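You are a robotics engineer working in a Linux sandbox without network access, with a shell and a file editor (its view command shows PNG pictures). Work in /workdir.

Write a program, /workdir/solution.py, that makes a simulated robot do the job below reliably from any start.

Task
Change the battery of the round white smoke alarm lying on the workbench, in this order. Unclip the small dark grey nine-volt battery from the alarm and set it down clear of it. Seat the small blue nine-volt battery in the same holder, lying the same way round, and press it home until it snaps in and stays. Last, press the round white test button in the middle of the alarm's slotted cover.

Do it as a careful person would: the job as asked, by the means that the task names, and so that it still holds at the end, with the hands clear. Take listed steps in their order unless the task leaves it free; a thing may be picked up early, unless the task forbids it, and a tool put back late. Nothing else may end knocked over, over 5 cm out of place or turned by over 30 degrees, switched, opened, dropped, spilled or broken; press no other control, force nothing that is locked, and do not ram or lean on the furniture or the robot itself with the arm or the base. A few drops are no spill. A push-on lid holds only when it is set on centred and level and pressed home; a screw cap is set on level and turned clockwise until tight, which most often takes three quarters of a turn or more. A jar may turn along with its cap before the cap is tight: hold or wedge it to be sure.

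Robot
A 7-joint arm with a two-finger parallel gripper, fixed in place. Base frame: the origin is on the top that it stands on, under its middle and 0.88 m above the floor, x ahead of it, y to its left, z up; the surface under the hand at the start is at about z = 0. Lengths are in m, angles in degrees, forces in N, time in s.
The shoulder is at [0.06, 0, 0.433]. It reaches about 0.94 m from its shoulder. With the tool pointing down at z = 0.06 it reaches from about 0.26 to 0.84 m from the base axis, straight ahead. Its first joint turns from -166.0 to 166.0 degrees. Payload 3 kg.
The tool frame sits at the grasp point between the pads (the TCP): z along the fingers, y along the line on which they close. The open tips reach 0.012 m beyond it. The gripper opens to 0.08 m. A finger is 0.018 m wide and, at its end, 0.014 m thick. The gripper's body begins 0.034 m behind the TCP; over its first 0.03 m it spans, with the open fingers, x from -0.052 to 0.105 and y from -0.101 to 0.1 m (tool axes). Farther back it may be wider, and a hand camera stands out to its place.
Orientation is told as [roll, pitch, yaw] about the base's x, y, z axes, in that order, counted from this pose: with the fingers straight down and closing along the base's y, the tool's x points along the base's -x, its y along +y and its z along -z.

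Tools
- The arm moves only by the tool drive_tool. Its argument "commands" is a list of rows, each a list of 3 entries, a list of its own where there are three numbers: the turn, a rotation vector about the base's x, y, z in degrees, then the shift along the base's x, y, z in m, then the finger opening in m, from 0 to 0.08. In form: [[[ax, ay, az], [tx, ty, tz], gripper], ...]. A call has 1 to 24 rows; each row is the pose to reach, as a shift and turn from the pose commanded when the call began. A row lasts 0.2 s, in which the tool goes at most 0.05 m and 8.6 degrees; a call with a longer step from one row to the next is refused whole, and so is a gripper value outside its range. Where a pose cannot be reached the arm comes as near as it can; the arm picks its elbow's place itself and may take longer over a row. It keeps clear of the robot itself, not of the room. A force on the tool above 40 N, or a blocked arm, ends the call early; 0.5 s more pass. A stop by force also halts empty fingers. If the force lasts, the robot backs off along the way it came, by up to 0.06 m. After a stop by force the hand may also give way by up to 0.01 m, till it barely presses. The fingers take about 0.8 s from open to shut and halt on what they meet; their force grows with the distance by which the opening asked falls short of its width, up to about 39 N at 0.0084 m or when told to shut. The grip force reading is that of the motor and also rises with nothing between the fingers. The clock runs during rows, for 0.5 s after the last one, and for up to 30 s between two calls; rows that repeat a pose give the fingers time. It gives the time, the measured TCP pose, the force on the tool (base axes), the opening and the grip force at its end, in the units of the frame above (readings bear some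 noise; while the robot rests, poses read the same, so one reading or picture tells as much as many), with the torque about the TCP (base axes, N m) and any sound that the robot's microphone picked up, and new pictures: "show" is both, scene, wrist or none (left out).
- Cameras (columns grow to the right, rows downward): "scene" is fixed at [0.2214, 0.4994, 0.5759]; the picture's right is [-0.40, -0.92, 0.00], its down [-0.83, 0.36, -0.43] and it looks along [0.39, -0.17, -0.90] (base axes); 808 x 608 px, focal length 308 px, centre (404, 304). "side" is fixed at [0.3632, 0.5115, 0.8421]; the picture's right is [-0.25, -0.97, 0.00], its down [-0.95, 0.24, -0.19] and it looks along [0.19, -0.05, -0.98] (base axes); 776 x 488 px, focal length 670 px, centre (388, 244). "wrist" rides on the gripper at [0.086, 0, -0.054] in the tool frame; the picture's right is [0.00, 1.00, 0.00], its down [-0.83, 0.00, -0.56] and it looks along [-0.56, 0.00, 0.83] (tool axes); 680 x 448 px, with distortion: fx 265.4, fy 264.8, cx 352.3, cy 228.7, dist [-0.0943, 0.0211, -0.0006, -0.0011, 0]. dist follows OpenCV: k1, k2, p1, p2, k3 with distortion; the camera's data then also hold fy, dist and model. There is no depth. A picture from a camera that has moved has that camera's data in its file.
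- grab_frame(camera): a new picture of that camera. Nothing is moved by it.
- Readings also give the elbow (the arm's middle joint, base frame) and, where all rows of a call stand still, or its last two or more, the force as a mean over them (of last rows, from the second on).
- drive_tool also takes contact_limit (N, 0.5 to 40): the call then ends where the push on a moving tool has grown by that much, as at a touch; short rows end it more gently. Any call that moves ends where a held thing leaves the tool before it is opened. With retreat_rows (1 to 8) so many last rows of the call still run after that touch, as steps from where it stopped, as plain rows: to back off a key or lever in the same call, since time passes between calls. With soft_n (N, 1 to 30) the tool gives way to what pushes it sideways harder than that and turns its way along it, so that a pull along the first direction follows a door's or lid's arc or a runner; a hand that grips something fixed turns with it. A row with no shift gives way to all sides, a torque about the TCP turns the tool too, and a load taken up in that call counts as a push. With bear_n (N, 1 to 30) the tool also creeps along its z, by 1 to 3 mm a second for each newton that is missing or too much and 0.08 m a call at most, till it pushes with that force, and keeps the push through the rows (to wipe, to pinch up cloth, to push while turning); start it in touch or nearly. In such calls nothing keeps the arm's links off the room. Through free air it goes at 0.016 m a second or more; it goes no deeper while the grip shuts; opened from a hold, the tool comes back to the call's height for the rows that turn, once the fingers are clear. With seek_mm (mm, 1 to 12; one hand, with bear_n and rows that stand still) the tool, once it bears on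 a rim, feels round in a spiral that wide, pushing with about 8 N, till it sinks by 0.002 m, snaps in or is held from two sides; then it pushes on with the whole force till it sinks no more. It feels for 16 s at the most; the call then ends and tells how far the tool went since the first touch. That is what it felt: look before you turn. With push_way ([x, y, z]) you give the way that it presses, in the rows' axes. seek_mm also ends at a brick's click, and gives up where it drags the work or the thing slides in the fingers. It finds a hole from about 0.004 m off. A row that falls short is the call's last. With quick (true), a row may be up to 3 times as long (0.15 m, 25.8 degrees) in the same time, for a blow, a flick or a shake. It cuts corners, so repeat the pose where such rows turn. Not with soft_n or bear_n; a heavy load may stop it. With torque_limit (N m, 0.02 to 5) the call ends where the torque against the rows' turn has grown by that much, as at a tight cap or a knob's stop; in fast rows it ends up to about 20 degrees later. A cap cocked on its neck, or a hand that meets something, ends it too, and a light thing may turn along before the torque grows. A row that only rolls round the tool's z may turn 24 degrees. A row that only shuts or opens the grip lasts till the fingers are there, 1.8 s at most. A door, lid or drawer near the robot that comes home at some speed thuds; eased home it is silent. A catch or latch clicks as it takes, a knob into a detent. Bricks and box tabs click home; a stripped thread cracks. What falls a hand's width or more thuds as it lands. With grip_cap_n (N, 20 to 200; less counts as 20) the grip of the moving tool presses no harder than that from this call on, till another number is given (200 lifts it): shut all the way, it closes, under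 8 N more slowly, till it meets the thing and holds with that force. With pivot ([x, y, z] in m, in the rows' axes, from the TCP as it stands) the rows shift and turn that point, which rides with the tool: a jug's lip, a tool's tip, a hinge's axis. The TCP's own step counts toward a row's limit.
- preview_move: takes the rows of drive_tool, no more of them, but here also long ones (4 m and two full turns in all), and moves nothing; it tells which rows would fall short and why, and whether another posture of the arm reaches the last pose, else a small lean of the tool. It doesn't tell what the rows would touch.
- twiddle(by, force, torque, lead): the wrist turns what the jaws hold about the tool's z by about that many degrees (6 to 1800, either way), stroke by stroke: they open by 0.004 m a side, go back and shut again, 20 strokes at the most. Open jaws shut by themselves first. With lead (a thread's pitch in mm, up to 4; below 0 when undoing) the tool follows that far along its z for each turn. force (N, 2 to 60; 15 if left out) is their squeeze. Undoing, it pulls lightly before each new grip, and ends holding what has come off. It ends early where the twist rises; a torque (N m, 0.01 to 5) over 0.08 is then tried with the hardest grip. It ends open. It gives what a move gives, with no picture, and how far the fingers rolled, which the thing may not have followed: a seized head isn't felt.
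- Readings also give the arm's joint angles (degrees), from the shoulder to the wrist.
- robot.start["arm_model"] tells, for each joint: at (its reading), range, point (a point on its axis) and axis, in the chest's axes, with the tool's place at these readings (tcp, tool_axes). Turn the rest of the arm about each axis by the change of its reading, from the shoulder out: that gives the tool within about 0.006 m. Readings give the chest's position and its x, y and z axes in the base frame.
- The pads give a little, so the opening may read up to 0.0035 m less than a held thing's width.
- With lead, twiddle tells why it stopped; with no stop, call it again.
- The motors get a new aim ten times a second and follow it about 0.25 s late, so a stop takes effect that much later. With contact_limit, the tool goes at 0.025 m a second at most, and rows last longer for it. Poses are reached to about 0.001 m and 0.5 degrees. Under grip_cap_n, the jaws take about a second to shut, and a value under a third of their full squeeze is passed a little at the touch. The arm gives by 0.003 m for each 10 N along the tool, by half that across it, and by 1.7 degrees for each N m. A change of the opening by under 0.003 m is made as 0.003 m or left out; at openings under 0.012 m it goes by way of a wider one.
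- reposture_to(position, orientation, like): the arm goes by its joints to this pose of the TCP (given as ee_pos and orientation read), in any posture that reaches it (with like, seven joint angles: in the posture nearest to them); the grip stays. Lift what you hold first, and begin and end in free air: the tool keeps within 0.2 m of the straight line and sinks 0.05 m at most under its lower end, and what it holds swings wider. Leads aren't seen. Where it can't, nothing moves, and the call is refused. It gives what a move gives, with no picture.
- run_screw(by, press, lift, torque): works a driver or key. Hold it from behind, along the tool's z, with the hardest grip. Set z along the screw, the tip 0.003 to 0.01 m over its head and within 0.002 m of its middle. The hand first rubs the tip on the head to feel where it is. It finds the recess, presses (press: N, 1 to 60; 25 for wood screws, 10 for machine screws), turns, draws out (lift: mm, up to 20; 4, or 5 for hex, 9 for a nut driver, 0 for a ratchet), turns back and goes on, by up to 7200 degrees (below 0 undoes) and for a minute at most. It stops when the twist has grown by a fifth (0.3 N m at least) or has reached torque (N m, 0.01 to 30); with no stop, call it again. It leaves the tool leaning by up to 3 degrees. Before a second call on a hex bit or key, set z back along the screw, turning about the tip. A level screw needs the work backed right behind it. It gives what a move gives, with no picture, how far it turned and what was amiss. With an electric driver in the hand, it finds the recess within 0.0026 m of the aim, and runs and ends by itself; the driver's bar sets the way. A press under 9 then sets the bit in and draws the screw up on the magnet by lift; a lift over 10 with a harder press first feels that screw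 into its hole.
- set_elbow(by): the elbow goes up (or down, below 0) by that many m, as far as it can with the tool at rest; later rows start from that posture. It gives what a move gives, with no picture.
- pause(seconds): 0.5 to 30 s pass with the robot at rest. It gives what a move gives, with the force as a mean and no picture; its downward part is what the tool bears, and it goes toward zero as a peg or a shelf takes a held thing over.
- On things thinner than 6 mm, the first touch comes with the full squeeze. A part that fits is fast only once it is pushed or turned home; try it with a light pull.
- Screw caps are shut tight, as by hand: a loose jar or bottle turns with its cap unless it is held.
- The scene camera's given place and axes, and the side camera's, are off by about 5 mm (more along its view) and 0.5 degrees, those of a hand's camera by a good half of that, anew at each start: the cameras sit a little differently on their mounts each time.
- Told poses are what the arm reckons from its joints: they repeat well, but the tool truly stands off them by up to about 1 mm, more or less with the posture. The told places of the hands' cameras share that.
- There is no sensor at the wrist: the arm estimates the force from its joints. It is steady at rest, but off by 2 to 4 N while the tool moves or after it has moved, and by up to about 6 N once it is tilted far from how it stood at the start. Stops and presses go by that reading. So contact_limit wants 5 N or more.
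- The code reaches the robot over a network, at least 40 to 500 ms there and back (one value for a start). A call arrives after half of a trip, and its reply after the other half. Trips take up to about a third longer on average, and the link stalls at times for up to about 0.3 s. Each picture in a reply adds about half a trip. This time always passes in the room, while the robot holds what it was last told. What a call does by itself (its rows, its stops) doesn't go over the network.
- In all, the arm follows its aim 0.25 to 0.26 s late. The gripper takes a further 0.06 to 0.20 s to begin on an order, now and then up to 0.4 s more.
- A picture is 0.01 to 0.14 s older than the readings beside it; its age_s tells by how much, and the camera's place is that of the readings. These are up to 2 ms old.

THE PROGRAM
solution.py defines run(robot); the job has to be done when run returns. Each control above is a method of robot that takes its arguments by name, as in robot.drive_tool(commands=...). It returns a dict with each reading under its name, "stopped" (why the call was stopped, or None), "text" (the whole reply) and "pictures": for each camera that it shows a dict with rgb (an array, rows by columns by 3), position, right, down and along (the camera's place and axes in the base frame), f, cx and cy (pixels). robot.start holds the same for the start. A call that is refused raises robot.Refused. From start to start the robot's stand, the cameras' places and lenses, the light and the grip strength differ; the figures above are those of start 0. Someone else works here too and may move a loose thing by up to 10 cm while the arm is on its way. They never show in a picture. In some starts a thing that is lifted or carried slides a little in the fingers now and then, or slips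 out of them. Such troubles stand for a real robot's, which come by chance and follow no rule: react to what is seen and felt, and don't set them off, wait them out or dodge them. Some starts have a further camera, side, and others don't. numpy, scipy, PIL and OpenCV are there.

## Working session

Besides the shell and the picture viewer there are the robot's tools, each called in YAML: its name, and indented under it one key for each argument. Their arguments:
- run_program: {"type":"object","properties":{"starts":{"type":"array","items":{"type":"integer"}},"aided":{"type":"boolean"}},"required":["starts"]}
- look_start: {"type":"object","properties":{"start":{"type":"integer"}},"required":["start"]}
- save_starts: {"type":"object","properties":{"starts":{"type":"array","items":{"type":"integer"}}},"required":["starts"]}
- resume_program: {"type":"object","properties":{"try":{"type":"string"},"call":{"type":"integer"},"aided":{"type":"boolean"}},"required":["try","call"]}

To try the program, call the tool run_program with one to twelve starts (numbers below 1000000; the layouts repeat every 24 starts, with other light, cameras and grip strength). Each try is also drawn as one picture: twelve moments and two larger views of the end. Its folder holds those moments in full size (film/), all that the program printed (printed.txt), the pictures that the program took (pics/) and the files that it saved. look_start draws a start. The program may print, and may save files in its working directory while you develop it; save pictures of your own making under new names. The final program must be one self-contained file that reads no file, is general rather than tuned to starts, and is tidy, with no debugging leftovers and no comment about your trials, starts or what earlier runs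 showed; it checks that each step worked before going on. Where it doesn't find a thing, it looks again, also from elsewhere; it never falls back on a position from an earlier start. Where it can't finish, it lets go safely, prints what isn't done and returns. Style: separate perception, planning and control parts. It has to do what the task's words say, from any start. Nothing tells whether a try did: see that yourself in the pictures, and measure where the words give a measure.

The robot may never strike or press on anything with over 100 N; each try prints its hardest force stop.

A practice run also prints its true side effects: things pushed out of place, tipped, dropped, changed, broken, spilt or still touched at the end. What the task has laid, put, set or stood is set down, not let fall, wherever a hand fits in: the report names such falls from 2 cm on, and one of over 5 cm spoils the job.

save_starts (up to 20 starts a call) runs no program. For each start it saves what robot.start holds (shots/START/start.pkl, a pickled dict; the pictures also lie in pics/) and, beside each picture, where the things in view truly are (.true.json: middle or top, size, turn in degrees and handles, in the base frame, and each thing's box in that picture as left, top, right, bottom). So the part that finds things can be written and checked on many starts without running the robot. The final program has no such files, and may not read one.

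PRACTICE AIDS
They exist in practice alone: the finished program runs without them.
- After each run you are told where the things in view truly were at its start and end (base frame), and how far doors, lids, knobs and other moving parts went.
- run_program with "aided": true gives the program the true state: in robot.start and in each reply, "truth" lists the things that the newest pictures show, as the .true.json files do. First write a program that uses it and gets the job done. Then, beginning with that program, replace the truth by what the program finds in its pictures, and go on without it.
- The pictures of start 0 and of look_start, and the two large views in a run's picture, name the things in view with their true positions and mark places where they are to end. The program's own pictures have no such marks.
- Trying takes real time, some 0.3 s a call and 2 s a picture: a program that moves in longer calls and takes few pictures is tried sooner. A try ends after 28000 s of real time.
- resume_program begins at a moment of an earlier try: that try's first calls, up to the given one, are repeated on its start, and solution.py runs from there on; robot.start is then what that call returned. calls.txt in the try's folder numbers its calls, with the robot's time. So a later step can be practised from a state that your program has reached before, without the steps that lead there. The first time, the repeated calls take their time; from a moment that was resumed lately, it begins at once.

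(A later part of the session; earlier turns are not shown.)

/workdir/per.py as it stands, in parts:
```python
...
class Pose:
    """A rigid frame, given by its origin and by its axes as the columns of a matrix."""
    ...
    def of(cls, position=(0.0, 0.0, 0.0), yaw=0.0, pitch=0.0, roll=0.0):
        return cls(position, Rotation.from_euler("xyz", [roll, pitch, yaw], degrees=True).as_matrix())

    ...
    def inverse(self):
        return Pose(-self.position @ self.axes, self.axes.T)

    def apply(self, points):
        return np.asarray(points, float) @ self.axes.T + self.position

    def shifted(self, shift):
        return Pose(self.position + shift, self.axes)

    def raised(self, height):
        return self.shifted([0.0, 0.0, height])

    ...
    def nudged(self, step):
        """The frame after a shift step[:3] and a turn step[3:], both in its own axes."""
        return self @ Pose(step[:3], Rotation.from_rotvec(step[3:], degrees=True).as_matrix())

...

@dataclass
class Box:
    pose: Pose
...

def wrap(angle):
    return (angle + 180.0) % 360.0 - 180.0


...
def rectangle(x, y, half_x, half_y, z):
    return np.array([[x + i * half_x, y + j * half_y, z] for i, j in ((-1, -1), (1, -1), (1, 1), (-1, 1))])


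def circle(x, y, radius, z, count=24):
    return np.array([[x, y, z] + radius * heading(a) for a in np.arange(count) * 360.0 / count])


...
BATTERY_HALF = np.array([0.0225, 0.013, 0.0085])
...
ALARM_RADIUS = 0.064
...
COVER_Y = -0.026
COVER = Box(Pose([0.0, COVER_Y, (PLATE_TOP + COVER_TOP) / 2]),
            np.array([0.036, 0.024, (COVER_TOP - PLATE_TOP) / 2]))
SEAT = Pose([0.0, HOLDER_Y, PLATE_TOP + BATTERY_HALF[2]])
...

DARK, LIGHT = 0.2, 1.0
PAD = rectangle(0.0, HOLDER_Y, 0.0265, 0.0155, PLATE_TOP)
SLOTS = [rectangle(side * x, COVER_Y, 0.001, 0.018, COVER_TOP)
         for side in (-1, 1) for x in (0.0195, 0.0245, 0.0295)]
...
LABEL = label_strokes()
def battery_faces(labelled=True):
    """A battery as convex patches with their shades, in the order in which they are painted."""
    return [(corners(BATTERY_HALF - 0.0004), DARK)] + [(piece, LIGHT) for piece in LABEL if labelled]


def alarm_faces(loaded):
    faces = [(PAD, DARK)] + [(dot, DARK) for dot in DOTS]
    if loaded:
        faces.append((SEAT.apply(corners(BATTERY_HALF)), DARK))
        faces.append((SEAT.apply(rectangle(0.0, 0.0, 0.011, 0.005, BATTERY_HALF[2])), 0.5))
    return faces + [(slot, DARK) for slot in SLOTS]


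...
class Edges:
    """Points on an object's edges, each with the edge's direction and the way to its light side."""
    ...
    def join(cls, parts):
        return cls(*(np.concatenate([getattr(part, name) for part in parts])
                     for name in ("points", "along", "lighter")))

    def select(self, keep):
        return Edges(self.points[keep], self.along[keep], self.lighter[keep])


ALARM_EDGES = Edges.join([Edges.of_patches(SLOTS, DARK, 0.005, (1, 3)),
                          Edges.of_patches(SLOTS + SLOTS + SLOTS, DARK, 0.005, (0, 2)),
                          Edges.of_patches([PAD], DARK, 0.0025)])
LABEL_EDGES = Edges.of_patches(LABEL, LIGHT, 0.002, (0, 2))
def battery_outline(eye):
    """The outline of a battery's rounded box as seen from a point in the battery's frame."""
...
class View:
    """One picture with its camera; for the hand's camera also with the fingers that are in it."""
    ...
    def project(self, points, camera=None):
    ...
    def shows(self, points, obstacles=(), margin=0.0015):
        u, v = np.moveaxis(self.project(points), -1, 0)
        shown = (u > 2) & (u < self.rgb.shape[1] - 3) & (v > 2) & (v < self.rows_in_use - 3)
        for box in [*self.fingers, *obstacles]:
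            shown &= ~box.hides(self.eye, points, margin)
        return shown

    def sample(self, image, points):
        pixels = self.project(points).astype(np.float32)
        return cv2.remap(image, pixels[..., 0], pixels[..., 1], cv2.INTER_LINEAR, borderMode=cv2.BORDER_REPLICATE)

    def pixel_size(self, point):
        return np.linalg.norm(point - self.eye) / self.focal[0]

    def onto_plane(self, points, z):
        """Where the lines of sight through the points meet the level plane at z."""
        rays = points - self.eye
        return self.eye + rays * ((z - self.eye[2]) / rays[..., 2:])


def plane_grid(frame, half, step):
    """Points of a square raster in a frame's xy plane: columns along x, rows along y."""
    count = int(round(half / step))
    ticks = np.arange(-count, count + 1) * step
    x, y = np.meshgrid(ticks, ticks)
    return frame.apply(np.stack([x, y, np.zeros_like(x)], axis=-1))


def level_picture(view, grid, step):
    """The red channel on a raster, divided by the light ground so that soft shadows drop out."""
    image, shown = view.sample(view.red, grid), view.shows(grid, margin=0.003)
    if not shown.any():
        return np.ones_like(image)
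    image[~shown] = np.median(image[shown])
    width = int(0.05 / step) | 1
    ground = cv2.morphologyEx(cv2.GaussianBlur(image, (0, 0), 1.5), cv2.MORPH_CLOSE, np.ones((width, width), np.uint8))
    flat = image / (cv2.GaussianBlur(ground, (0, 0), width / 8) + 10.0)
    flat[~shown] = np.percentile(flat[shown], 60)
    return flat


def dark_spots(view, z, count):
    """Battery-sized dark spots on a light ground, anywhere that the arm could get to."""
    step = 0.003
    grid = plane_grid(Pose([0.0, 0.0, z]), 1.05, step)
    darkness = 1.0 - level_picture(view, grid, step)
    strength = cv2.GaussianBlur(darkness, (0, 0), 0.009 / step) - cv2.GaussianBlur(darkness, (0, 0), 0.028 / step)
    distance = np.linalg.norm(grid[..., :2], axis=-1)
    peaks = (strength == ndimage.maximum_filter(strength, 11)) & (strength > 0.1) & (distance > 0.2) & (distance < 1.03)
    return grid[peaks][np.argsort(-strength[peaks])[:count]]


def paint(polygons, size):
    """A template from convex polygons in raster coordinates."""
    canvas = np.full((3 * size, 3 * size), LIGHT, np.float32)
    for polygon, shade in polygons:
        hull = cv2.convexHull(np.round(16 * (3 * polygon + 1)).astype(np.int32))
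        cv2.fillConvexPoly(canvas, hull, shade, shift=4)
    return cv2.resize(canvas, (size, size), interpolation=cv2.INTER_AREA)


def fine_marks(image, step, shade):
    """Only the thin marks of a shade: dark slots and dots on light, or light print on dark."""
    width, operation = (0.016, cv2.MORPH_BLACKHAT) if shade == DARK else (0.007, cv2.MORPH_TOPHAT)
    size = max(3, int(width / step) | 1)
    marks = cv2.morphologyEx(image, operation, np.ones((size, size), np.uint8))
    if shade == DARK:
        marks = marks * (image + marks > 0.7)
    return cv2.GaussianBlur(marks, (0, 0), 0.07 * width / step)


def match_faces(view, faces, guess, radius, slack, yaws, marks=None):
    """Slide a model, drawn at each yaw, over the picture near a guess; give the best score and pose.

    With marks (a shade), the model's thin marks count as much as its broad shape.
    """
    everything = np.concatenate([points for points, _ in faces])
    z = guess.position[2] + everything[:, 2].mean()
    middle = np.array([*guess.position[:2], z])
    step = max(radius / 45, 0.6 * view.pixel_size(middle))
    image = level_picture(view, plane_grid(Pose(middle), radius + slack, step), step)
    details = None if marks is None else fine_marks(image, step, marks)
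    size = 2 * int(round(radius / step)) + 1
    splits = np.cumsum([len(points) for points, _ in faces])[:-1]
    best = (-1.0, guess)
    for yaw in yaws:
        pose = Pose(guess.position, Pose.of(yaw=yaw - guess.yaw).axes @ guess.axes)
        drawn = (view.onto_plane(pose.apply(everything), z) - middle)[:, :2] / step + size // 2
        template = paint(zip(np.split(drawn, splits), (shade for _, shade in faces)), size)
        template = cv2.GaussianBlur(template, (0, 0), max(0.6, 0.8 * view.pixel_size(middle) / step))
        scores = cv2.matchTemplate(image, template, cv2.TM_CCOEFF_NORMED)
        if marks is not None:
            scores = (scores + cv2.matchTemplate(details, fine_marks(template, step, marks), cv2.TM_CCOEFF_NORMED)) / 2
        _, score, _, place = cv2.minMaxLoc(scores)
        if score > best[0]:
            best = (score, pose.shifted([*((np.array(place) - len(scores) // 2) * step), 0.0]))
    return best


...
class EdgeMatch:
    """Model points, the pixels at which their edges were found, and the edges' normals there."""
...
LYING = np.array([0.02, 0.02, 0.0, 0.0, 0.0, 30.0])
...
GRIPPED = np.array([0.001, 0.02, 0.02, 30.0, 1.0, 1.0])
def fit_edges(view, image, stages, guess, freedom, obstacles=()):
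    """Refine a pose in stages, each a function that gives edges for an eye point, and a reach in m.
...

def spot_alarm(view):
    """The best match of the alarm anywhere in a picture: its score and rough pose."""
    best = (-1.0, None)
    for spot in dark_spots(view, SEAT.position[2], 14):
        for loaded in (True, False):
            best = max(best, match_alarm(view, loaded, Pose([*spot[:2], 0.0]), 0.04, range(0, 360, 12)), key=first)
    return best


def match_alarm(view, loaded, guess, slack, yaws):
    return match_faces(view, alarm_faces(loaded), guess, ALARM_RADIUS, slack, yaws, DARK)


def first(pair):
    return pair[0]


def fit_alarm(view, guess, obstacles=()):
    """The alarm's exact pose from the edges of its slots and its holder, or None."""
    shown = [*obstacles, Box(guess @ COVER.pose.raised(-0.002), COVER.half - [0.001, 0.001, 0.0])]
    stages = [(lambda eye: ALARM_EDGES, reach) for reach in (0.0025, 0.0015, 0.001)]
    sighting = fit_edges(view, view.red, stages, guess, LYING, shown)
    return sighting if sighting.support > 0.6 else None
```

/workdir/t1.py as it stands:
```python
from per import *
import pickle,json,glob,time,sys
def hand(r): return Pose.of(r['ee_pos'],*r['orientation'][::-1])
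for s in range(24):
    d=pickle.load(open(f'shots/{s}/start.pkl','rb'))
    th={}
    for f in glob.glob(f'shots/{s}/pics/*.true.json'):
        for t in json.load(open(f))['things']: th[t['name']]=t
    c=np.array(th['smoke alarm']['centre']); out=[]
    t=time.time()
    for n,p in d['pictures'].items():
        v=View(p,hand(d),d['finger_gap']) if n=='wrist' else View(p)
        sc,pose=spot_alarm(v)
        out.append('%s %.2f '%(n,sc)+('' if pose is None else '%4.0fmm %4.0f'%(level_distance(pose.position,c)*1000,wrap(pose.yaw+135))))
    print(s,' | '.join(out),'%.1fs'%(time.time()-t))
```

View /workdir/v/a.png

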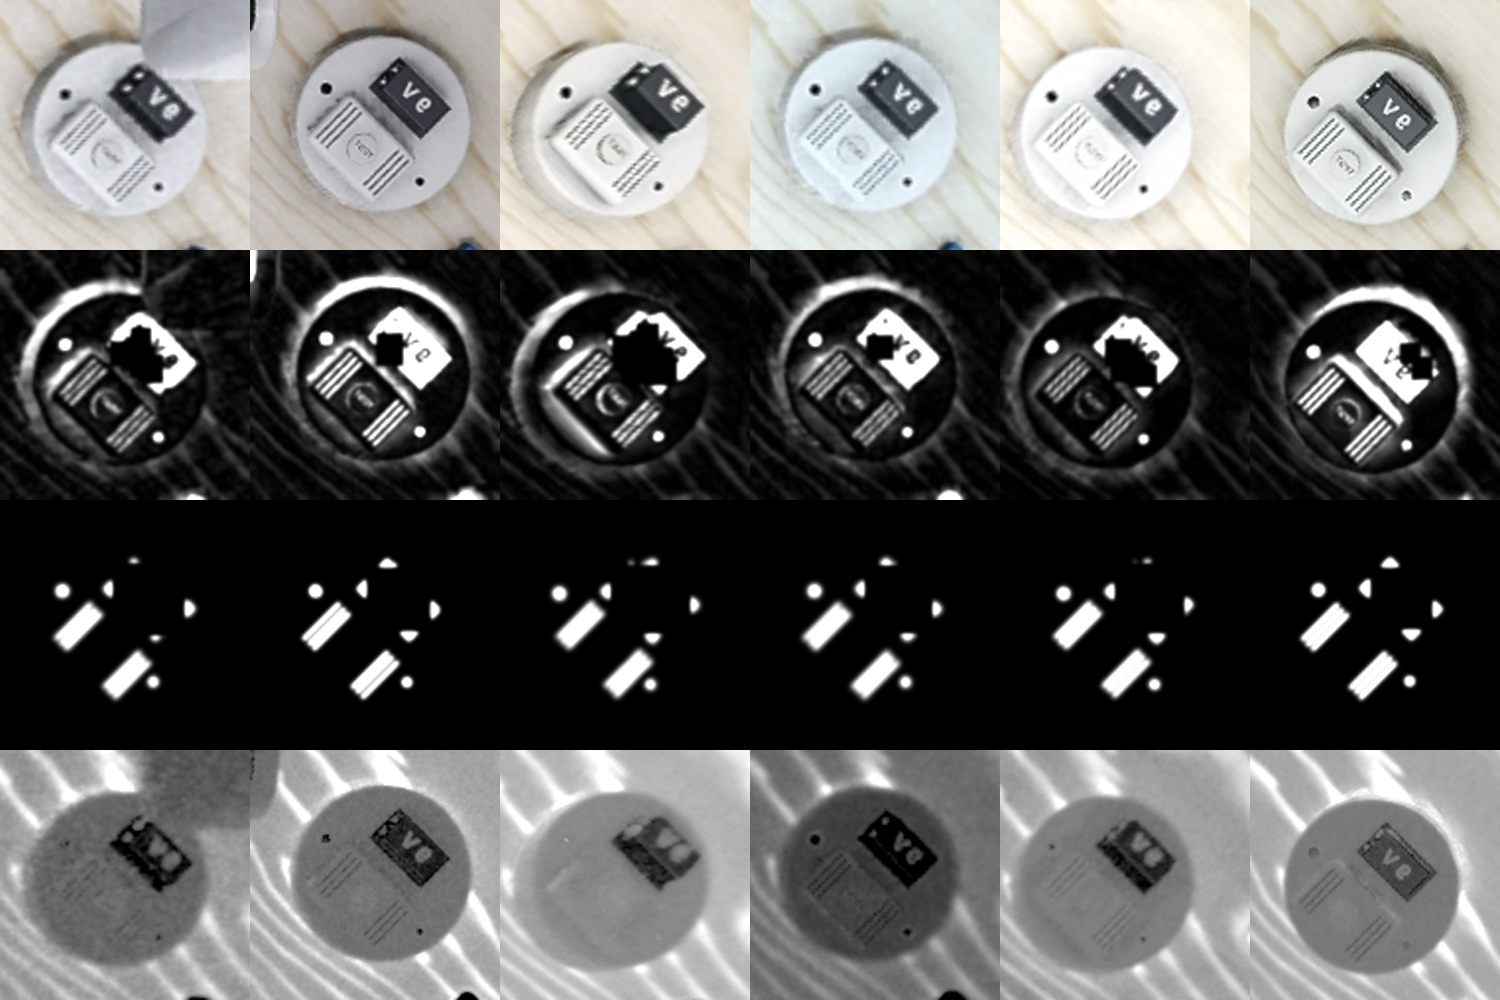

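```bash
cd /workdir; python3 - <<'E'
s=open('src/2_perception.py').read()
a=s.index('def fine_marks'); b=s.index('    everything = np.concatenate')
s=s[:a]+'''def match_faces(view, faces, guess, radius, slack, yaws):
    """Slide a model, drawn at each yaw, over the picture near a guess; give the best score and pose."""
'''+s[b:]
s=s.replace('''    details = None if marks is None else fine_marks(image, step, marks)
''','')
s=s.replace('''        if marks is not None:
            scores = (scores + cv2.matchTemplate(details, fine_marks(template, step, marks), cv2.TM_CCOEFF_NORMED)) / 2
''','')
a=s.index('def dark_spots'); b=s.index('def paint')
s=s[:a]+'''def strongest(strength, grid, least, count):
    """The peaks of a raster, with their places, as far as the arm could get to them."""
    distance = np.linalg.norm(grid[..., :2], axis=-1)
    peaks = (strength == ndimage.maximum_filter(strength, 11)) & (strength > least)
    peaks &= (distance > 0.2) & (distance < 1.0)
    return sorted(zip(strength[peaks], grid[peaks]), key=first, reverse=True)[:count]


def dark_spots(view):
    """Battery-sized dark spots on a light ground."""
    grid = plane_grid(Pose([0.0, 0.0, 2 * BATTERY_HALF[2]]), SEARCH_RANGE, SEARCH_STEP)
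    darkness = 1.0 - level_picture(view, grid, SEARCH_STEP)
    narrow, wide = (cv2.GaussianBlur(darkness, (0, 0), blur / SEARCH_STEP) for blur in (0.009, 0.028))
    return strongest(narrow - wide, grid, 0.1, 12)


def white_discs(view):
    """Discs of the alarm's size that are less yellow than the wood around them."""
    grid = plane_grid(Pose([0.0, 0.0, 0.015]), SEARCH_RANGE, SEARCH_STEP)
    rgb, shown = view.sample(view.rgb, grid), view.shows(grid)
    warmth = (rgb[..., 0] - rgb[..., 2]) / (rgb[..., 0] + rgb[..., 2] + 40.0)
    usual = cv2.medianBlur(np.clip(128 + 500 * warmth, 0, 255).astype(np.uint8), 75)
    warmth = np.clip(warmth - (usual - 128.0) / 500, -0.05, 0.02) * shown
    warmth = cv2.GaussianBlur(warmth.astype(np.float32), (0, 0), 1.0)
    distance = np.linalg.norm(plane_grid(Pose(), 1.35 * ALARM_RADIUS, SEARCH_STEP), axis=-1)
    disc = (distance > ALARM_RADIUS).astype(np.float32)
    scores = np.pad(cv2.matchTemplate(warmth, disc, cv2.TM_CCOEFF_NORMED), len(disc) // 2)
    return strongest(scores * shown, grid, 0.3, 6)


'''+s[b:]
a=s.index('def spot_alarm'); b=s.index('def fit_alarm')
s=s[:a]+'''def match_alarm(view, guess, slack, yaws):
    return max((match_faces(view, alarm_faces(loaded), guess, 0.052, slack, yaws) for loaded in (True, False)), key=first)


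def spot_alarm(view):
    """The best match of the alarm anywhere in a picture: its score and rough pose."""
    best = (0.0, None)
    for roundness, place in white_discs(view):
        likeness, pose = match_alarm(view, Pose([*place[:2], 0.0]), 0.01, range(0, 360, 10))
        best = max(best, (roundness * likeness, pose), key=first)
    return best


'''+s[b:]
s=s.replace('''DARK, LIGHT = 0.2, 1.0
''','''SEARCH_RANGE, SEARCH_STEP = 1.08, 0.003
DARK, LIGHT = 0.2, 1.0
''')
s=s.replace("return faces + [(slot, DARK) for slot in SLOTS]","return faces + [(slot, 0.5) for slot in SLOTS]")
open('src/2_perception.py','w').write(s)
s=open('src/1_geometry.py').read()
s=s.replace('''def wrap(''','''def first(pair):
    return pair[0]


def wrap(''')
open('src/1_geometry.py','w').write(s)
E
cat src/1_geometry.py src/2_perception.py > per.py; python3 t1.py
```

```text
0 scene 0.74    5mm   -5 | wrist 0.73    0mm   -5 | side 0.68    7mm    5 1.9s
1 scene 0.69    7mm    5 | wrist 0.67    6mm   -5 | side 0.67    2mm    5 1.7s
2 scene 0.77    7mm    5 | wrist 0.66    1mm   -5 | side 0.63    3mm    5 1.5s
3 scene 0.75    2mm    5 | wrist 0.67    2mm   -5 | side 0.62    2mm   -5 1.5s
4 scene 0.76    3mm    5 | wrist 0.62   11mm  -15 | side 0.62    7mm    5 1.5s
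5 scene 0.51    5mm    5 | wrist 0.68    7mm  -15 | side 0.66    2mm    5 1.4s
6 scene 0.77    7mm   -5 | wrist 0.74    2mm   -5 | side 0.66    5mm    5 1.4s
7 scene 0.76   12mm    5 | wrist 0.67   12mm  -15 | side 0.75    7mm    5 1.7s
8 scene 0.75    5mm    5 | wrist 0.53    7mm   -5 | side 0.69    5mm    5 1.7s
9 scene 0.78    5mm   -5 | wrist 0.47    3mm   -5 | side 0.65    4mm    5 1.6s
10 scene 0.75    1mm   -5 | wrist 0.50  336mm -175 | side 0.62    4mm    5 1.8s
11 scene 0.74    6mm   -5 | wrist 0.64    3mm   -5 | side 0.57    4mm    5 1.7s
12 scene 0.79    9mm   -5 | wrist 0.52    3mm   -5 | side 0.61    6mm   -5 1.7s
13 scene 0.71   10mm    5 | wrist 0.67    4mm  -15 | side 0.57    5mm    5 1.6s
14 scene 0.73    2mm   -5 | wrist 0.63    4mm    5 | side 0.62    3mm    5 1.7s
15 scene 0.76    4mm    5 | wrist 0.62    5mm   -5 | side 0.64    2mm    5 1.7s
16 scene 0.74   13mm    5 | wrist 0.32  387mm  -15 | side 0.73    5mm    5 1.7s
17 scene 0.71   11mm    5 | wrist 0.40  327mm    5 | side 0.61    9mm    5 1.8s
18 scene 0.78    8mm   -5 | wrist 0.57  342mm -175 | side 0.62    3mm   -5 1.7s
19 scene 0.76    9mm    5 | wrist 0.63    3mm   -5 | side 0.68    8mm    5 1.6s
20 scene 0.74   12mm    5 | wrist 0.50   10mm   -5 | side 0.67    5mm    5 1.6s
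21 scene 0.74   13mm   -5 | wrist 0.68    3mm   -5 | side 0.68    8mm    5 1.6s
22 scene 0.77    6mm    5 | wrist 0.42    1mm   -5 | side 0.66    4mm   -5 1.6s
23 scene 0.75    1mm    5 | wrist 0.71    4mm   -5 | side 0.67    4mm    5 1.5s
```

```bash
cd /workdir; cat >> src/2_perception.py <<'E'


def find_alarm(view, guess=None, obstacles=()):
    """The alarm in a close picture: near a guess, or else anywhere in it. None if it is not there."""
    if guess is None:
        guess = spot_alarm(view)[1]
        if guess is None:
            return None
    _, pose = match_alarm(view, guess, 0.012, guess.yaw + np.arange(-9, 10, 3))
    return fit_alarm(view, pose, [*obstacles, Box(pose @ SEAT, BATTERY_HALF)])


def calibrate(sightings):
    """How the hand's camera truly sits on its mount, from sightings of the alarm out of several sides."""
    usual = np.array([0.002, 0.002, 0.003, 0.3, 0.3, 0.3])
    guess = sightings[-1].pose

    def errors(amounts):
        pose = guess.nudged(amounts[6:] * LYING)
        misses = [s.match.errors(s.view, pose, s.view.told.nudged(amounts[:6] * usual)) for s in sightings]
        return np.concatenate([*misses, 3.0 * amounts[:6], 0.01 * amounts[6:]])

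    result = least_squares(errors, np.zeros(12), loss="soft_l1")
    return result.x[:6] * usual, guess.nudged(result.x[6:] * LYING), np.median(abs(result.fun))


def is_blue(view, pose):
    top = view.sample(view.rgb, pose.apply(plane_grid(Pose(), 0.012, 0.001) * [1.5, 0.8, 0.0] + [0, 0, BATTERY_HALF[2]]))
    return np.median((top[..., 2] - top[..., 0]) / (top[..., 2] + top[..., 0] + 20.0)) > 0.2


def label_likeness(view, pose):
    """How well the battery's top shows its print, read the right way round."""
    step, half, slack = 0.0004, 0.016, 0.002
    grid = plane_grid(pose @ Pose([0.0, 0.0, BATTERY_HALF[2]]), half + slack, step)
    size = 2 * int(round(half / step)) + 1
    whole = [(4 * size * rectangle(0.0, 0.0, 1.0, 1.0, 0.0)[:, :2], DARK)]
    template = paint(whole + [(piece[:, :2] / step + size // 2, LIGHT) for piece in LABEL], size)
    band = slice(size // 4, -(size // 4))
    template = cv2.GaussianBlur(template, (0, 0), 1.5)[band]
    return cv2.matchTemplate(view.sample(view.red, grid)[band], template, cv2.TM_CCOEFF_NORMED).max()


def facing_label(view, pose):
    """Of a battery's pose and the same turned end for end, the one that its print agrees with."""
    return max(((label_likeness(view, p), p) for p in (pose, pose @ Pose.of(yaw=180.0))), key=first)


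def fit_battery(view, blue, guess, freedom, obstacles=(), reach=0.003):
    def outline_and_label(eye):
        return Edges.join([battery_outline(eye), LABEL_EDGES])

    stages = [(battery_outline, reach), (battery_outline, reach / 2),
              (outline_and_label, 0.002), (outline_and_label, 0.001)]
    return fit_edges(view, view.unblue if blue else view.red, stages, guess, freedom, obstacles)


def find_battery(view, blue, floor, near=None):
    """A battery that lies print up on a level floor at the given height, or None."""
    z = floor + BATTERY_HALF[2]
    places = [near] if near is not None else [view.onto_plane(p, z) for _, p in dark_spots(view)]
    found = []
    for place in places:
        score, pose = match_faces(view, battery_faces(), Pose([*place[:2], z]), 0.036, 0.012, range(0, 180, 6))
        if score < 0.55 or is_blue(view, pose) != blue:
            continue
        likeness, pose = facing_label(view, pose)
        sighting = fit_battery(view, blue, pose, LYING)
        if sighting.support > 0.55 and label_likeness(view, sighting.pose) > 0.6:
            found.append((sighting.support, sighting.pose))
    return max(found, key=first)[1] if found else None


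def find_held_battery(view, expected):
    """The blue battery between the fingers, where it may have slid or swung; None if it is not there."""
    guesses = [expected @ Pose.of(roll=swing) for swing in (0.0, -12.0, 12.0, -25.0, 25.0, -40.0, 40.0)]
    best = max((fit_battery(view, True, guess, GRIPPED, reach=0.01) for guess in guesses), key=lambda s: s.support)
    return best.pose if best.support > 0.6 else None
E
cat src/1_geometry.py src/2_perception.py > per.py; cat > t3.py <<'E'
from per import *
import per,pickle,time
def hand(r): return Pose.of(r['ee_pos'],*r['orientation'][::-1])
def V(f,m=np.zeros(6)):
    r=pickle.load(open(f,'rb')); return View(r['pictures']['wrist'],hand(r),r['finger_gap'],m)
def S(p): return None if p is None else (np.round(p.position*1000,1).tolist(),np.round(p.angles,1).tolist())
ss=[]
for i in range(8):
    t=time.time(); s=find_alarm(V(f'runs/003_start0/a{i}.pkl'))
    print(i,s and (S(s.pose),round(s.support,2),s.match.sought),round(time.time()-t,1))
    if s: ss.append(s)
m,pose,err=calibrate(ss); print(np.round(m*[1e3,1e3,1e3,1,1,1],2),S(pose),err)
for sub in ([0,1,3],[1,3,6],[0,3,5],[0,1]):
    m2,p2,e2=calibrate([ss[i] for i in sub]); print(sub,np.round(m2*[1e3,1e3,1e3,1,1,1],2),S(p2),e2)
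for i in range(8):
    v=V(f'runs/003_start0/a{i}.pkl',m); s=find_alarm(v,pose); t=time.time()
    print(i,s and (S(s.pose),round(s.support,2)),'blue',S(find_battery(v,True,0)),round(time.time()-t,1),'label',np.round([label_likeness(v,pose@SEAT),label_likeness(v,pose@SEAT@Pose.of(yaw=180))],2))
for f in '007_start0/c0 007_start0/c2 007_start0/c4 008_start0/c5 008_start0/c9 008_start0/d3 008_start0/d4'.split():
    v=V(f'runs/{f}.pkl',m); s=find_alarm(v)
    print(f,s and (S(s.pose),round(s.support,2)),'blue',S(find_battery(v,True,0)),'onplate',S(find_battery(v,True,0.024)),'dark',S(find_battery(v,False,0)))
rel=Pose.of([.593,.6215,.0169],225,24.8).inverse()@Pose.of([.594,.622,.0085],135)
for f in 'c7 c8 c9 d0'.split():
    v=V(f'runs/008_start0/{f}.pkl',m)
    for d in ([0]*6,[0,.006,-.004,15,0,0]):
        t=time.time(); p=find_held_battery(v,(v.hand@rel).nudged(np.array(d,float))); print(f,S(p),p and S(v.hand.inverse()@p),round(time.time()-t,1))
# residuals by model part
for name,sel in [('slot%+.4f'%x,lambda P,x=x:(abs(P[:,0]-x)<2e-4)&(P[:,2]>.03)) for x in (.0185,.0205,.0235,.0255,.0285,.0305,-.0185,-.0205,-.0285,-.0305)]+[('slotend%+.3f'%y,lambda P,y=y:(abs(P[:,1]-y)<1e-5)) for y in (-.008,-.044,.0105,.0415)]+[('padx%+.4f'%x,lambda P,x=x:(abs(P[:,0]-x)<1e-5)&(P[:,2]<.03)) for x in (.0265,-.0265)]:
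    o=[]
    for s in ss:
        k=sel(s.match.points); cam=s.view.told.nudged(m)
        if k.any(): o.append(-np.median(s.match.errors(s.view,pose,cam)[k])*s.view.pixel_size(pose.position)*1000)
    print(name,np.round(o,2))
E
python3 t3.py
```

```text
0 (([536.4, 510.0, 0.0], [0.0, -0.0, -135.7]), np.float64(1.0), 155) 1.0
1 (([536.4, 509.5, 0.0], [0.0, -0.0, -136.1]), np.float64(0.94), 155) 0.8
2 (([537.4, 509.0, 0.0], [0.0, -0.0, -136.9]), np.float64(0.87), 104) 0.5
3 None 0.5
4 None 0.7
5 None 0.8
6 (([536.4, 507.7, 0.0], [0.0, -0.0, -135.8]), np.float64(1.0), 157) 0.8
7 (([536.8, 509.8, 0.0], [0.0, -0.0, -135.8]), np.float64(1.0), 155) 0.8
[-1.2  -0.85 -1.61 -0.19  0.05 -0.66] ([536.9, 508.4, 0.0], [0.0, -0.0, -135.3]) 0.4122222326824834
[0, 1, 3] [-0.56  0.05 -1.75 -0.03 -0.18 -0.04] ([537.0, 508.9, 0.0], [0.0, -0.0, -135.9]) 0.3923108341604031Traceback (most recent call last):
  File "/workdir/t3.py", line 14, in <module>
    m2,p2,e2=calibrate([ss[i] for i in sub]); print(sub,np.round(m2*[1e3,1e3,1e3,1,1,1],2),S(p2),e2)
                        ~~^^^
IndexError: list index out of range
```

```bash
cd /workdir; cat > tl.py <<'E'
from per import *
import per,pickle,time
def hand(r): return Pose.of(r['ee_pos'],*r['orientation'][::-1])
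def V(f,m=np.zeros(6)):
    r=pickle.load(open(f,'rb')); return View(r['pictures']['wrist'],hand(r),r['finger_gap'],m)
def S(p): return None if p is None else '%s %s'%(np.round(p.position*1000,1).tolist(),np.round(p.angles,1).tolist())
def draw(s,crop=None,k=3):
    im=cv2.resize(s.view.rgb.astype(np.uint8)[...,::-1],None,fx=k,fy=k,interpolation=cv2.INTER_CUBIC)
    q=s.view.project(s.pose.apply(s.match.points))
    for a,b in zip(q,s.match.pixels):
        cv2.circle(im,tuple(np.round((a+.5)*k-.5).astype(int)),1,(0,0,255),-1); cv2.circle(im,tuple(np.round((b+.5)*k-.5).astype(int)),1,(0,255,0),-1)
    c=np.round(q.mean(0)*k).astype(int) if len(q) else np.array([340*k,224*k]); h=crop or 300
    im=cv2.copyMakeBorder(im,h,h,h,h,0)
    return im[c[1]:c[1]+2*h,c[0]:c[0]+2*h]
E
cat > t4.py <<'E'
from tl import *
g=Pose.of([.5374,.5091,0],-135); ims=[]
for i in (1,3,4,6):
    v=V(f'runs/003_start0/a{i}.pkl'); sc,p=spot_alarm(v); print(i,sc,S(p),[(round(float(a),2),np.round(b,3)) for a,b in white_discs(v)][:2])
    sc,p=match_alarm(v,g,0.012,g.yaw+np.arange(-9,10,3)); print('   ',sc,S(p))
    stages = [(lambda eye: ALARM_EDGES, reach) for reach in (0.0025, 0.0015, 0.001)]
    s=fit_edges(v,v.red,stages,p,LYING,[Box(p@SEAT,BATTERY_HALF)]); print('   ',s.support,S(s.pose)); ims.append(draw(s))
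cv2.imwrite('v/a.png',np.vstack([np.hstack(ims[:2]),np.hstack(ims[2:])]))
E
python3 t4.py
```

```text
1 0.6450588 [535.4, 508.8, 0.0] [0.0, -0.0, -140.0] [(0.9, array([0.54 , 0.51 , 0.015])), (0.39, array([0.372, 0.6  , 0.015]))]
    0.7606729865074158 [535.1, 509.1, 0.0] [0.0, -0.0, -138.0]
    0.8380281690140845 [536.8, 509.7, 0.0] [0.0, -0.0, -135.4]
3 0.7353298 [535.4, 508.6, 0.0] [0.0, -0.0, -130.0] [(0.93, array([0.54 , 0.504, 0.015]))]
    0.8711631298065186 [537.4, 509.1, 0.0] [0.0, -0.0, -135.0]
    0.5734265734265734 [537.7, 508.1, 0.0] [0.0, -0.0, -135.3]
4 0.5615142 [531.2, 512.8, 0.0] [0.0, -0.0, -130.0] [(0.89, array([0.537, 0.507, 0.015])), (0.39, array([0.759, 0.465, 0.015]))]
    0.6554765105247498 [533.9, 513.7, 0.0] [0.0, -0.0, -135.0]
    0.4774193548387097 [533.2, 514.2, 0.0] [0.0, -0.0, -134.1]
6 0.54904246 [532.8, 507.7, 0.0] [0.0, -0.0, -130.0] [(0.86, array([0.534, 0.51 , 0.015])), (0.45, array([0.153, 0.381, 0.015]))]
    0.6854780316352844 [535.1, 509.1, 0.0] [0.0, -0.0, -135.0]
    1.0 [536.4, 507.7, 0.0] [0.0, -0.0, -135.8]
```

View /workdir/v/a.png

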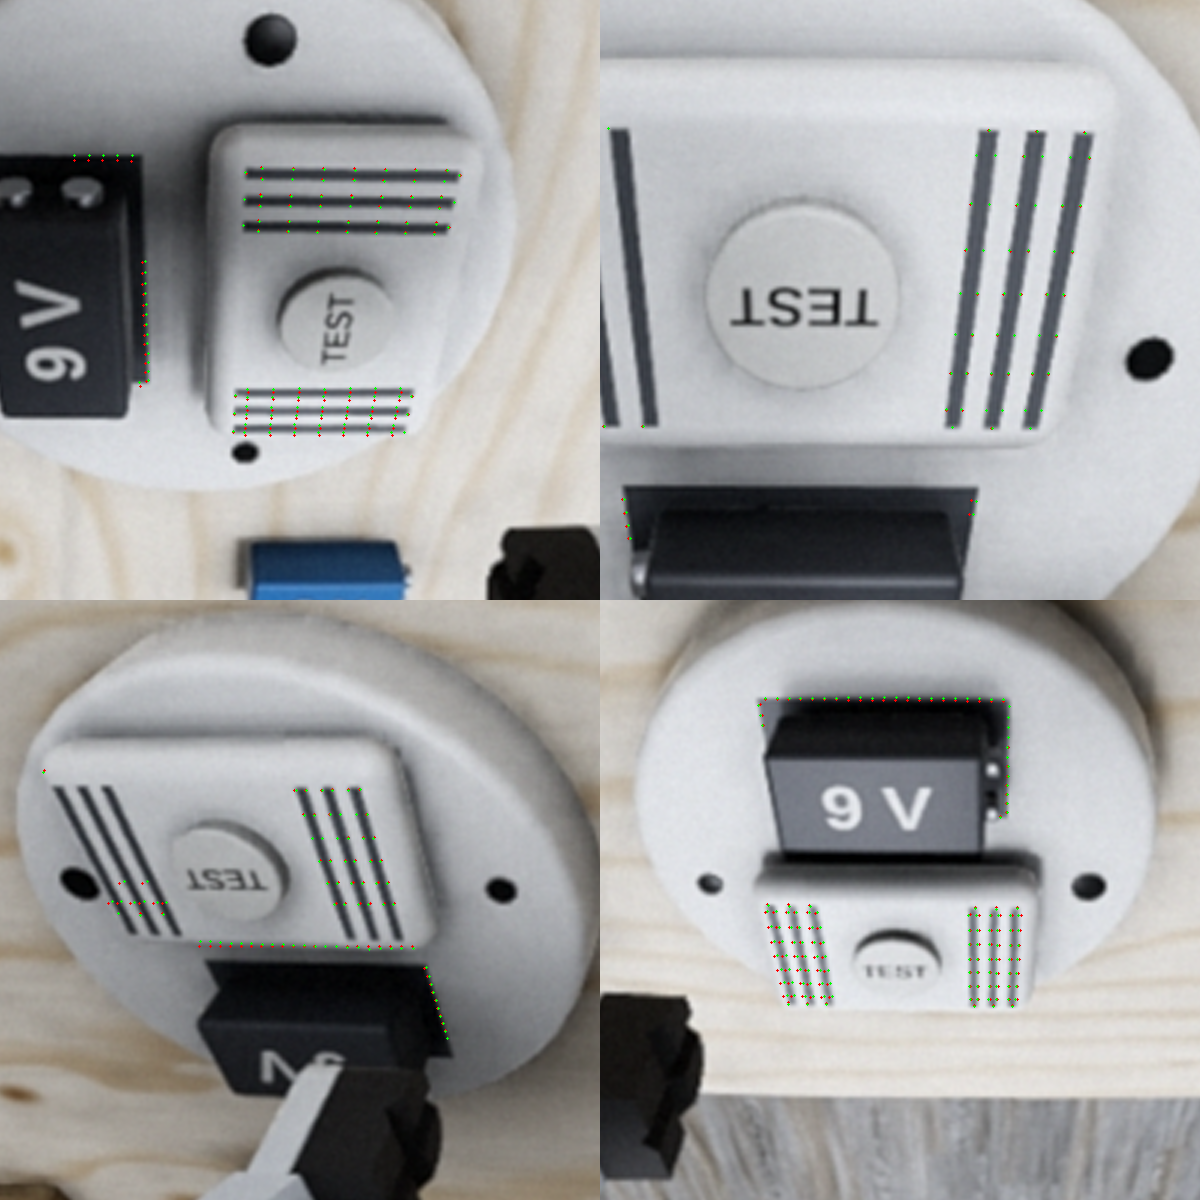

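```bash
cd /workdir; python3 - <<'E'
s=open('src/2_perception.py').read()
a=s.index('def plane_grid'); b=s.index('def level_picture')
s=s[:a]+'''def raster_middle(half, step):
    return np.round(np.broadcast_to(half, 2) / step).astype(int)


def plane_grid(frame, half, step):
    """Points of a raster in a frame's xy plane: columns along x, rows along y."""
    x, y = np.meshgrid(*(np.arange(-count, count + 1) * step for count in raster_middle(half, step)))
    return frame.apply(np.stack([x, y, np.zeros_like(x)], axis=-1))


'''+s[b:]
a=s.index('def paint'); b=s.index('@dataclass\nclass EdgeMatch')
s=s[:a]+'''def paint(patches, ground, half, step):
    """A template of convex patches, given with their shades in the frame of its raster."""
    middle = raster_middle(half, step)
    canvas = np.full(3 * (2 * middle[::-1] + 1), ground, np.float32)
    for points, shade in patches:
        fine = 3 * (points[:, :2] / step + middle) + 1
        cv2.fillConvexPoly(canvas, cv2.convexHull(np.round(16 * fine).astype(np.int32)), shade, shift=4)
    return cv2.resize(canvas, tuple(2 * middle + 1), interpolation=cv2.INTER_AREA)


def match_faces(view, faces, guess, half, slack, turns):
    """Slide a model, drawn at each turn from a guess, over the picture; give the best score and pose."""
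    everything = guess.apply(np.concatenate([points for points, _ in faces]))
    splits = np.cumsum([len(points) for points, _ in faces])[:-1]
    frame = Pose.of([*guess.position[:2], everything[:, 2].mean()], guess.yaw)
    pixel = view.pixel_size(frame.position)
    step = max(np.min(half) / 40, 0.6 * pixel)
    margin = round(slack / step)
    image = level_picture(view, plane_grid(frame, (raster_middle(half, step) + margin) * step, step), step)
    best = (-1.0, guess)
    for turn in turns:
        turning = frame @ Pose.of(yaw=turn) @ frame.inverse()
        drawn = frame.inverse().apply(view.onto_plane(turning.apply(everything), frame.position[2]))
        template = paint(zip(np.split(drawn, splits), (shade for _, shade in faces)), LIGHT, half, step)
        template = cv2.GaussianBlur(template, (0, 0), max(0.6, 0.8 * pixel / step))
        _, score, _, place = cv2.minMaxLoc(cv2.matchTemplate(image, template, cv2.TM_CCOEFF_NORMED))
        if score > best[0]:
            best = (score, (turning @ guess).shifted(frame.axes[:, :2] @ (np.array(place) - margin) * step))
    return best


'''+s[b:]
a=s.index('def match_alarm'); b=s.index('def spot_alarm')
s=s[:a]+'''def match_alarm(view, guess, slack, turns):
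    return max((match_faces(view, alarm_faces(loaded), guess, 0.052, slack, turns) for loaded in (True, False)), key=first)


'''+s[b:]
a=s.index('def fit_alarm'); b=s.index('def calibrate')
s=s[:a]+'''def find_alarm(view, guess=None, obstacles=(), freedom=LYING):
    """The alarm in a close picture, by its slots and its holder: near a guess, or else anywhere.

    Gives a sighting, or None if the alarm is not there.
    """
    guess = guess or spot_alarm(view)[1]
    if guess is None:
        return None
    cover = Pose([0.0, COVER_Y, 0.0])
    slots = [(cover.inverse().apply(slot), DARK) for slot in SLOTS]
    pose = match_faces(view, slots, guess @ cover, (0.034, 0.021), 0.012, np.arange(-12, 13, 1.5))[1] @ cover.inverse()
    obstacles = [*obstacles, Box(pose @ SEAT, BATTERY_HALF),
                 Box(pose @ COVER.pose.raised(-0.002), COVER.half - [0.001, 0.001, 0.0])]
    stages = [(lambda eye: ALARM_EDGES, reach) for reach in (0.002, 0.0012, 0.001)]
    sighting = fit_edges(view, view.red, stages, pose, freedom, obstacles)
    return sighting if sighting.support > 0.7 else None


'''+s[b:]
a=s.index('def label_likeness'); b=s.index('def facing_label')
s=s[:a]+'''def label_likeness(view, pose):
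    """How well the battery's top shows its print, read the right way round."""
    step, half = 0.0004, np.array([0.015, 0.008])
    top = view.sample(view.red, plane_grid(pose @ Pose([0.0, 0.0, BATTERY_HALF[2]]), half + 0.002, step))
    template = cv2.GaussianBlur(paint([(piece, LIGHT) for piece in LABEL], DARK, half, step), (0, 0), 1.5)
    return cv2.matchTemplate(top, template, cv2.TM_CCOEFF_NORMED).max()


'''+s[b:]
s=s.replace("plane_grid(Pose(), 0.012, 0.001) * [1.5, 0.8, 0.0] + [0, 0, BATTERY_HALF[2]]))","plane_grid(Pose([0.0, 0.0, BATTERY_HALF[2]]), (0.018, 0.01), 0.001)))")
s=s.replace("LOOSE =","UNSURE = np.array([0.02, 0.02, 0.003, 0.3, 0.3, 30.0])\nLOOSE =")
s=s.replace("pose = guess.nudged(amounts[6:] * LYING)","pose = guess.nudged(amounts[6:] * LYING)").replace("guess = sightings[-1].pose\n","guess = Pose.of([*sightings[-1].pose.position[:2], 0.0], sightings[-1].pose.yaw)\n")
open('src/2_perception.py','w').write(s)
E
cat src/1_geometry.py src/2_perception.py > per.py
sed -i "1,6d" t3.py; sed -i '1i from tl import *' t3.py; sed -i "s/s=find_alarm(V(f'runs\/003_start0\/a{i}.pkl'))/s=find_alarm(V(f'runs\/003_start0\/a{i}.pkl'),freedom=UNSURE)/; s/round(s.support,2)/'%.2f'%s.support/g" t3.py; head -3 t3.py; sed -i '2i ss=[]' t3.py; python3 t3.py
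```

```text
from tl import *
ss=[]
for i in range(8):
0 ('[535.7, 509.8, 1.0] [0.0, -0.0, -135.5]', '1.00', 35) 0.9
1 ('[536.3, 510.4, -2.0] [-1.1, -0.1, -135.6]', '0.99', 71) 0.8
2 ('[537.0, 508.9, -0.3] [-0.1, -0.8, -136.6]', '0.91', 106) 0.5
3 None 0.5
4 ('[537.5, 510.9, -0.5] [-1.4, 1.3, -135.0]', '0.71', 156) 0.6
5 None 0.8
6 None 0.8
7 ('[535.8, 508.7, 0.5] [-0.1, -2.3, -135.6]', '1.00', 136) 0.8
[-1.39 -1.62 -1.86 -0.26  0.11 -0.88] [536.3, 507.9, 0.0] [0.0, -0.0, -135.0] 0.38149209720214816
[0, 1, 3] [ 0.23 -0.8  -2.05 -0.15 -0.24 -0.09] [535.9, 508.6, 0.0] [0.0, -0.0, -135.5] 0.2716696379717964Traceback (most recent call last):
  File "/workdir/t3.py", line 10, in <module>
    m2,p2,e2=calibrate([ss[i] for i in sub]); print(sub,np.round(m2*[1e3,1e3,1e3,1,1,1],2),S(p2),e2)
                        ~~^^^
IndexError: list index out of range
```

```bash
cd /workdir; python3 - <<'E'
s=open('src/2_perception.py').read()
s=s.replace('''    stages = [(lambda eye: ALARM_EDGES, reach) for reach in (0.002, 0.0012, 0.001)]
    sighting = fit_edges(view, view.red, stages, pose, freedom, obstacles)
''','''    edges = ALARM_EDGES.select(view.shows(pose.apply(ALARM_EDGES.points), obstacles))
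    sighting = fit_edges(view, view.red, [(lambda eye: edges, reach) for reach in (0.002, 0.0012, 0.001)], pose, freedom)
''')
open('src/2_perception.py','w').write(s)
E
cat src/1_geometry.py src/2_perception.py > per.py; cat > t5.py <<'E'
from tl import *
import per
src=open('per.py').read().replace('sighting.support > 0.7','sighting.support > 0.0'); exec(src,globals()); 
from tl import V,S
sets=[(Pose.of([.5374,.5091,0],-135),[f'003_start0/a{i}' for i in range(8)],False),(Pose.of([.538,.506,0],-136),'007_start0/c0 007_start0/c1 007_start0/c2 007_start0/c3 007_start0/c4'.split(),True)]
data=[]
for k,(g,fs,empty) in enumerate(sets):
    for f in fs:
        v=V(f'runs/{f}.pkl'); s=find_alarm(v,g,freedom=UNSURE); print(f,S(s.pose),'%.2f'%s.support,s.match.sought)
        if s.support>0.5: data.append((k,s))
def warp(P,q):
    P=P.copy(); sl=P[:,2]>.03; ax=abs(P[:,0]); sg=np.sign(P[:,0])
    idx=np.round((ax-.0195)/.005); off=ax-(.0195+.005*idx)
    P[sl,0]=(sg*(.0195+q[0]+idx*(.005+q[1])+off*(1+q[2]/.001)))[sl]
    P[sl,1]=(-.026+(P[:,1]+.026)*(1+q[3]/.018))[sl]; P[sl,2]+=q[4]
    P[~sl,0]*=1+q[5]/.0265; P[~sl,1]=(.026+q[6]+(P[:,1]-.026)*(1+q[7]/.0155))[~sl]; P[~sl,2]+=q[8]
    return P
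def err(x):
    m=x[:6]*[1e-3,1e-3,1e-3,1,1,1]; q=x[6:15]*1e-3; o=[]
    for i,(k,s) in enumerate(data):
        a=x[15+3*k:18+3*k]; pose=sets[k][0].nudged(np.array([a[0]*1e-3,a[1]*1e-3,0,0,0,a[2]]))
        j=x[21+3*i:24+3*i]
        M=EdgeMatch(warp(s.match.points,q),s.match.pixels,s.match.normals,0)
        o.append(M.errors(s.view,pose.shifted(j*1e-3),s.view.told.nudged(m)))
    return np.concatenate(o+[x[21:]*4,x[[10,14]]*2])
r=least_squares(err,np.zeros(21+3*len(data)),loss='soft_l1',f_scale=0.3); x=r.x
print('mount',x[:6].round(2)); print('x0,pitch,hw,hl,z | padx,yc,hy,z',x[6:15].round(2)); print(x[15:21].round(2)); print(x[21:].reshape(-1,3).round(2).tolist(),np.median(abs(r.fun)))
E
python3 t5.py
```

```text
003_start0/a0 [535.7, 509.6, -1.3] [-0.2, -2.1, -135.6] 1.00 155
003_start0/a1 [536.1, 510.3, -1.7] [-1.3, -0.9, -135.3] 0.97 155
003_start0/a2 [537.0, 509.8, -0.4] [-0.1, -1.1, -135.0] 0.88 104
003_start0/a3 [538.3, 508.3, -2.1] [-0.4, -0.0, -135.2] 0.84 147
003_start0/a4 [538.0, 509.9, -1.3] [-0.8, 1.5, -134.9] 0.99 155
003_start0/a5 [537.9, 509.3, -1.6] [-0.8, 1.3, -134.9] 0.94 154
003_start0/a6 [533.9, 510.3, -3.2] [-2.6, -0.1, -136.0] 0.93 156
003_start0/a7 [535.7, 508.6, 0.7] [-0.1, -2.4, -135.5] 1.00 155
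007_start0/c0 [539.1, 504.7, -2.9] [-0.3, 0.0, -136.1] 0.83 148
007_start0/c1 [538.6, 506.0, -0.5] [-1.0, -0.0, -135.4] 0.85 99
007_start0/c2 [538.2, 505.2, -0.7] [-1.3, -0.9, -136.3] 0.99 155
007_start0/c3 [535.2, 505.0, -0.7] [-0.0, -2.7, -136.4] 0.94 154
007_start0/c4 [536.8, 504.7, -1.0] [-1.2, 0.8, -136.1] 0.99 156
mount [-0.82 -0.11 -1.34  0.04 -0.05 -0.33]
x0,pitch,hw,hl,z | padx,yc,hy,z [-0.51 -0.    0.02  0.    0.49  0.42 -0.01  0.44 -0.54]
[ 0.84  0.11 -0.08  1.07  0.01  0.11]
[[-0.01, 0.03, 0.01], [-0.1, -0.08, -0.01], [0.17, 0.09, 0.19], [-0.01, -0.06, 0.3], [-0.05, 0.09, -0.05], [-0.02, -0.05, 0.01], [0.22, -0.02, 0.15], [-0.0, 0.02, -0.01], [0.27, -0.4, -0.4], [-0.05, 0.05, -0.13], [-0.01, 0.0, -0.02], [-0.06, 0.04, -0.05], [0.03, -0.01, 0.04]] 0.09277662197652793
```

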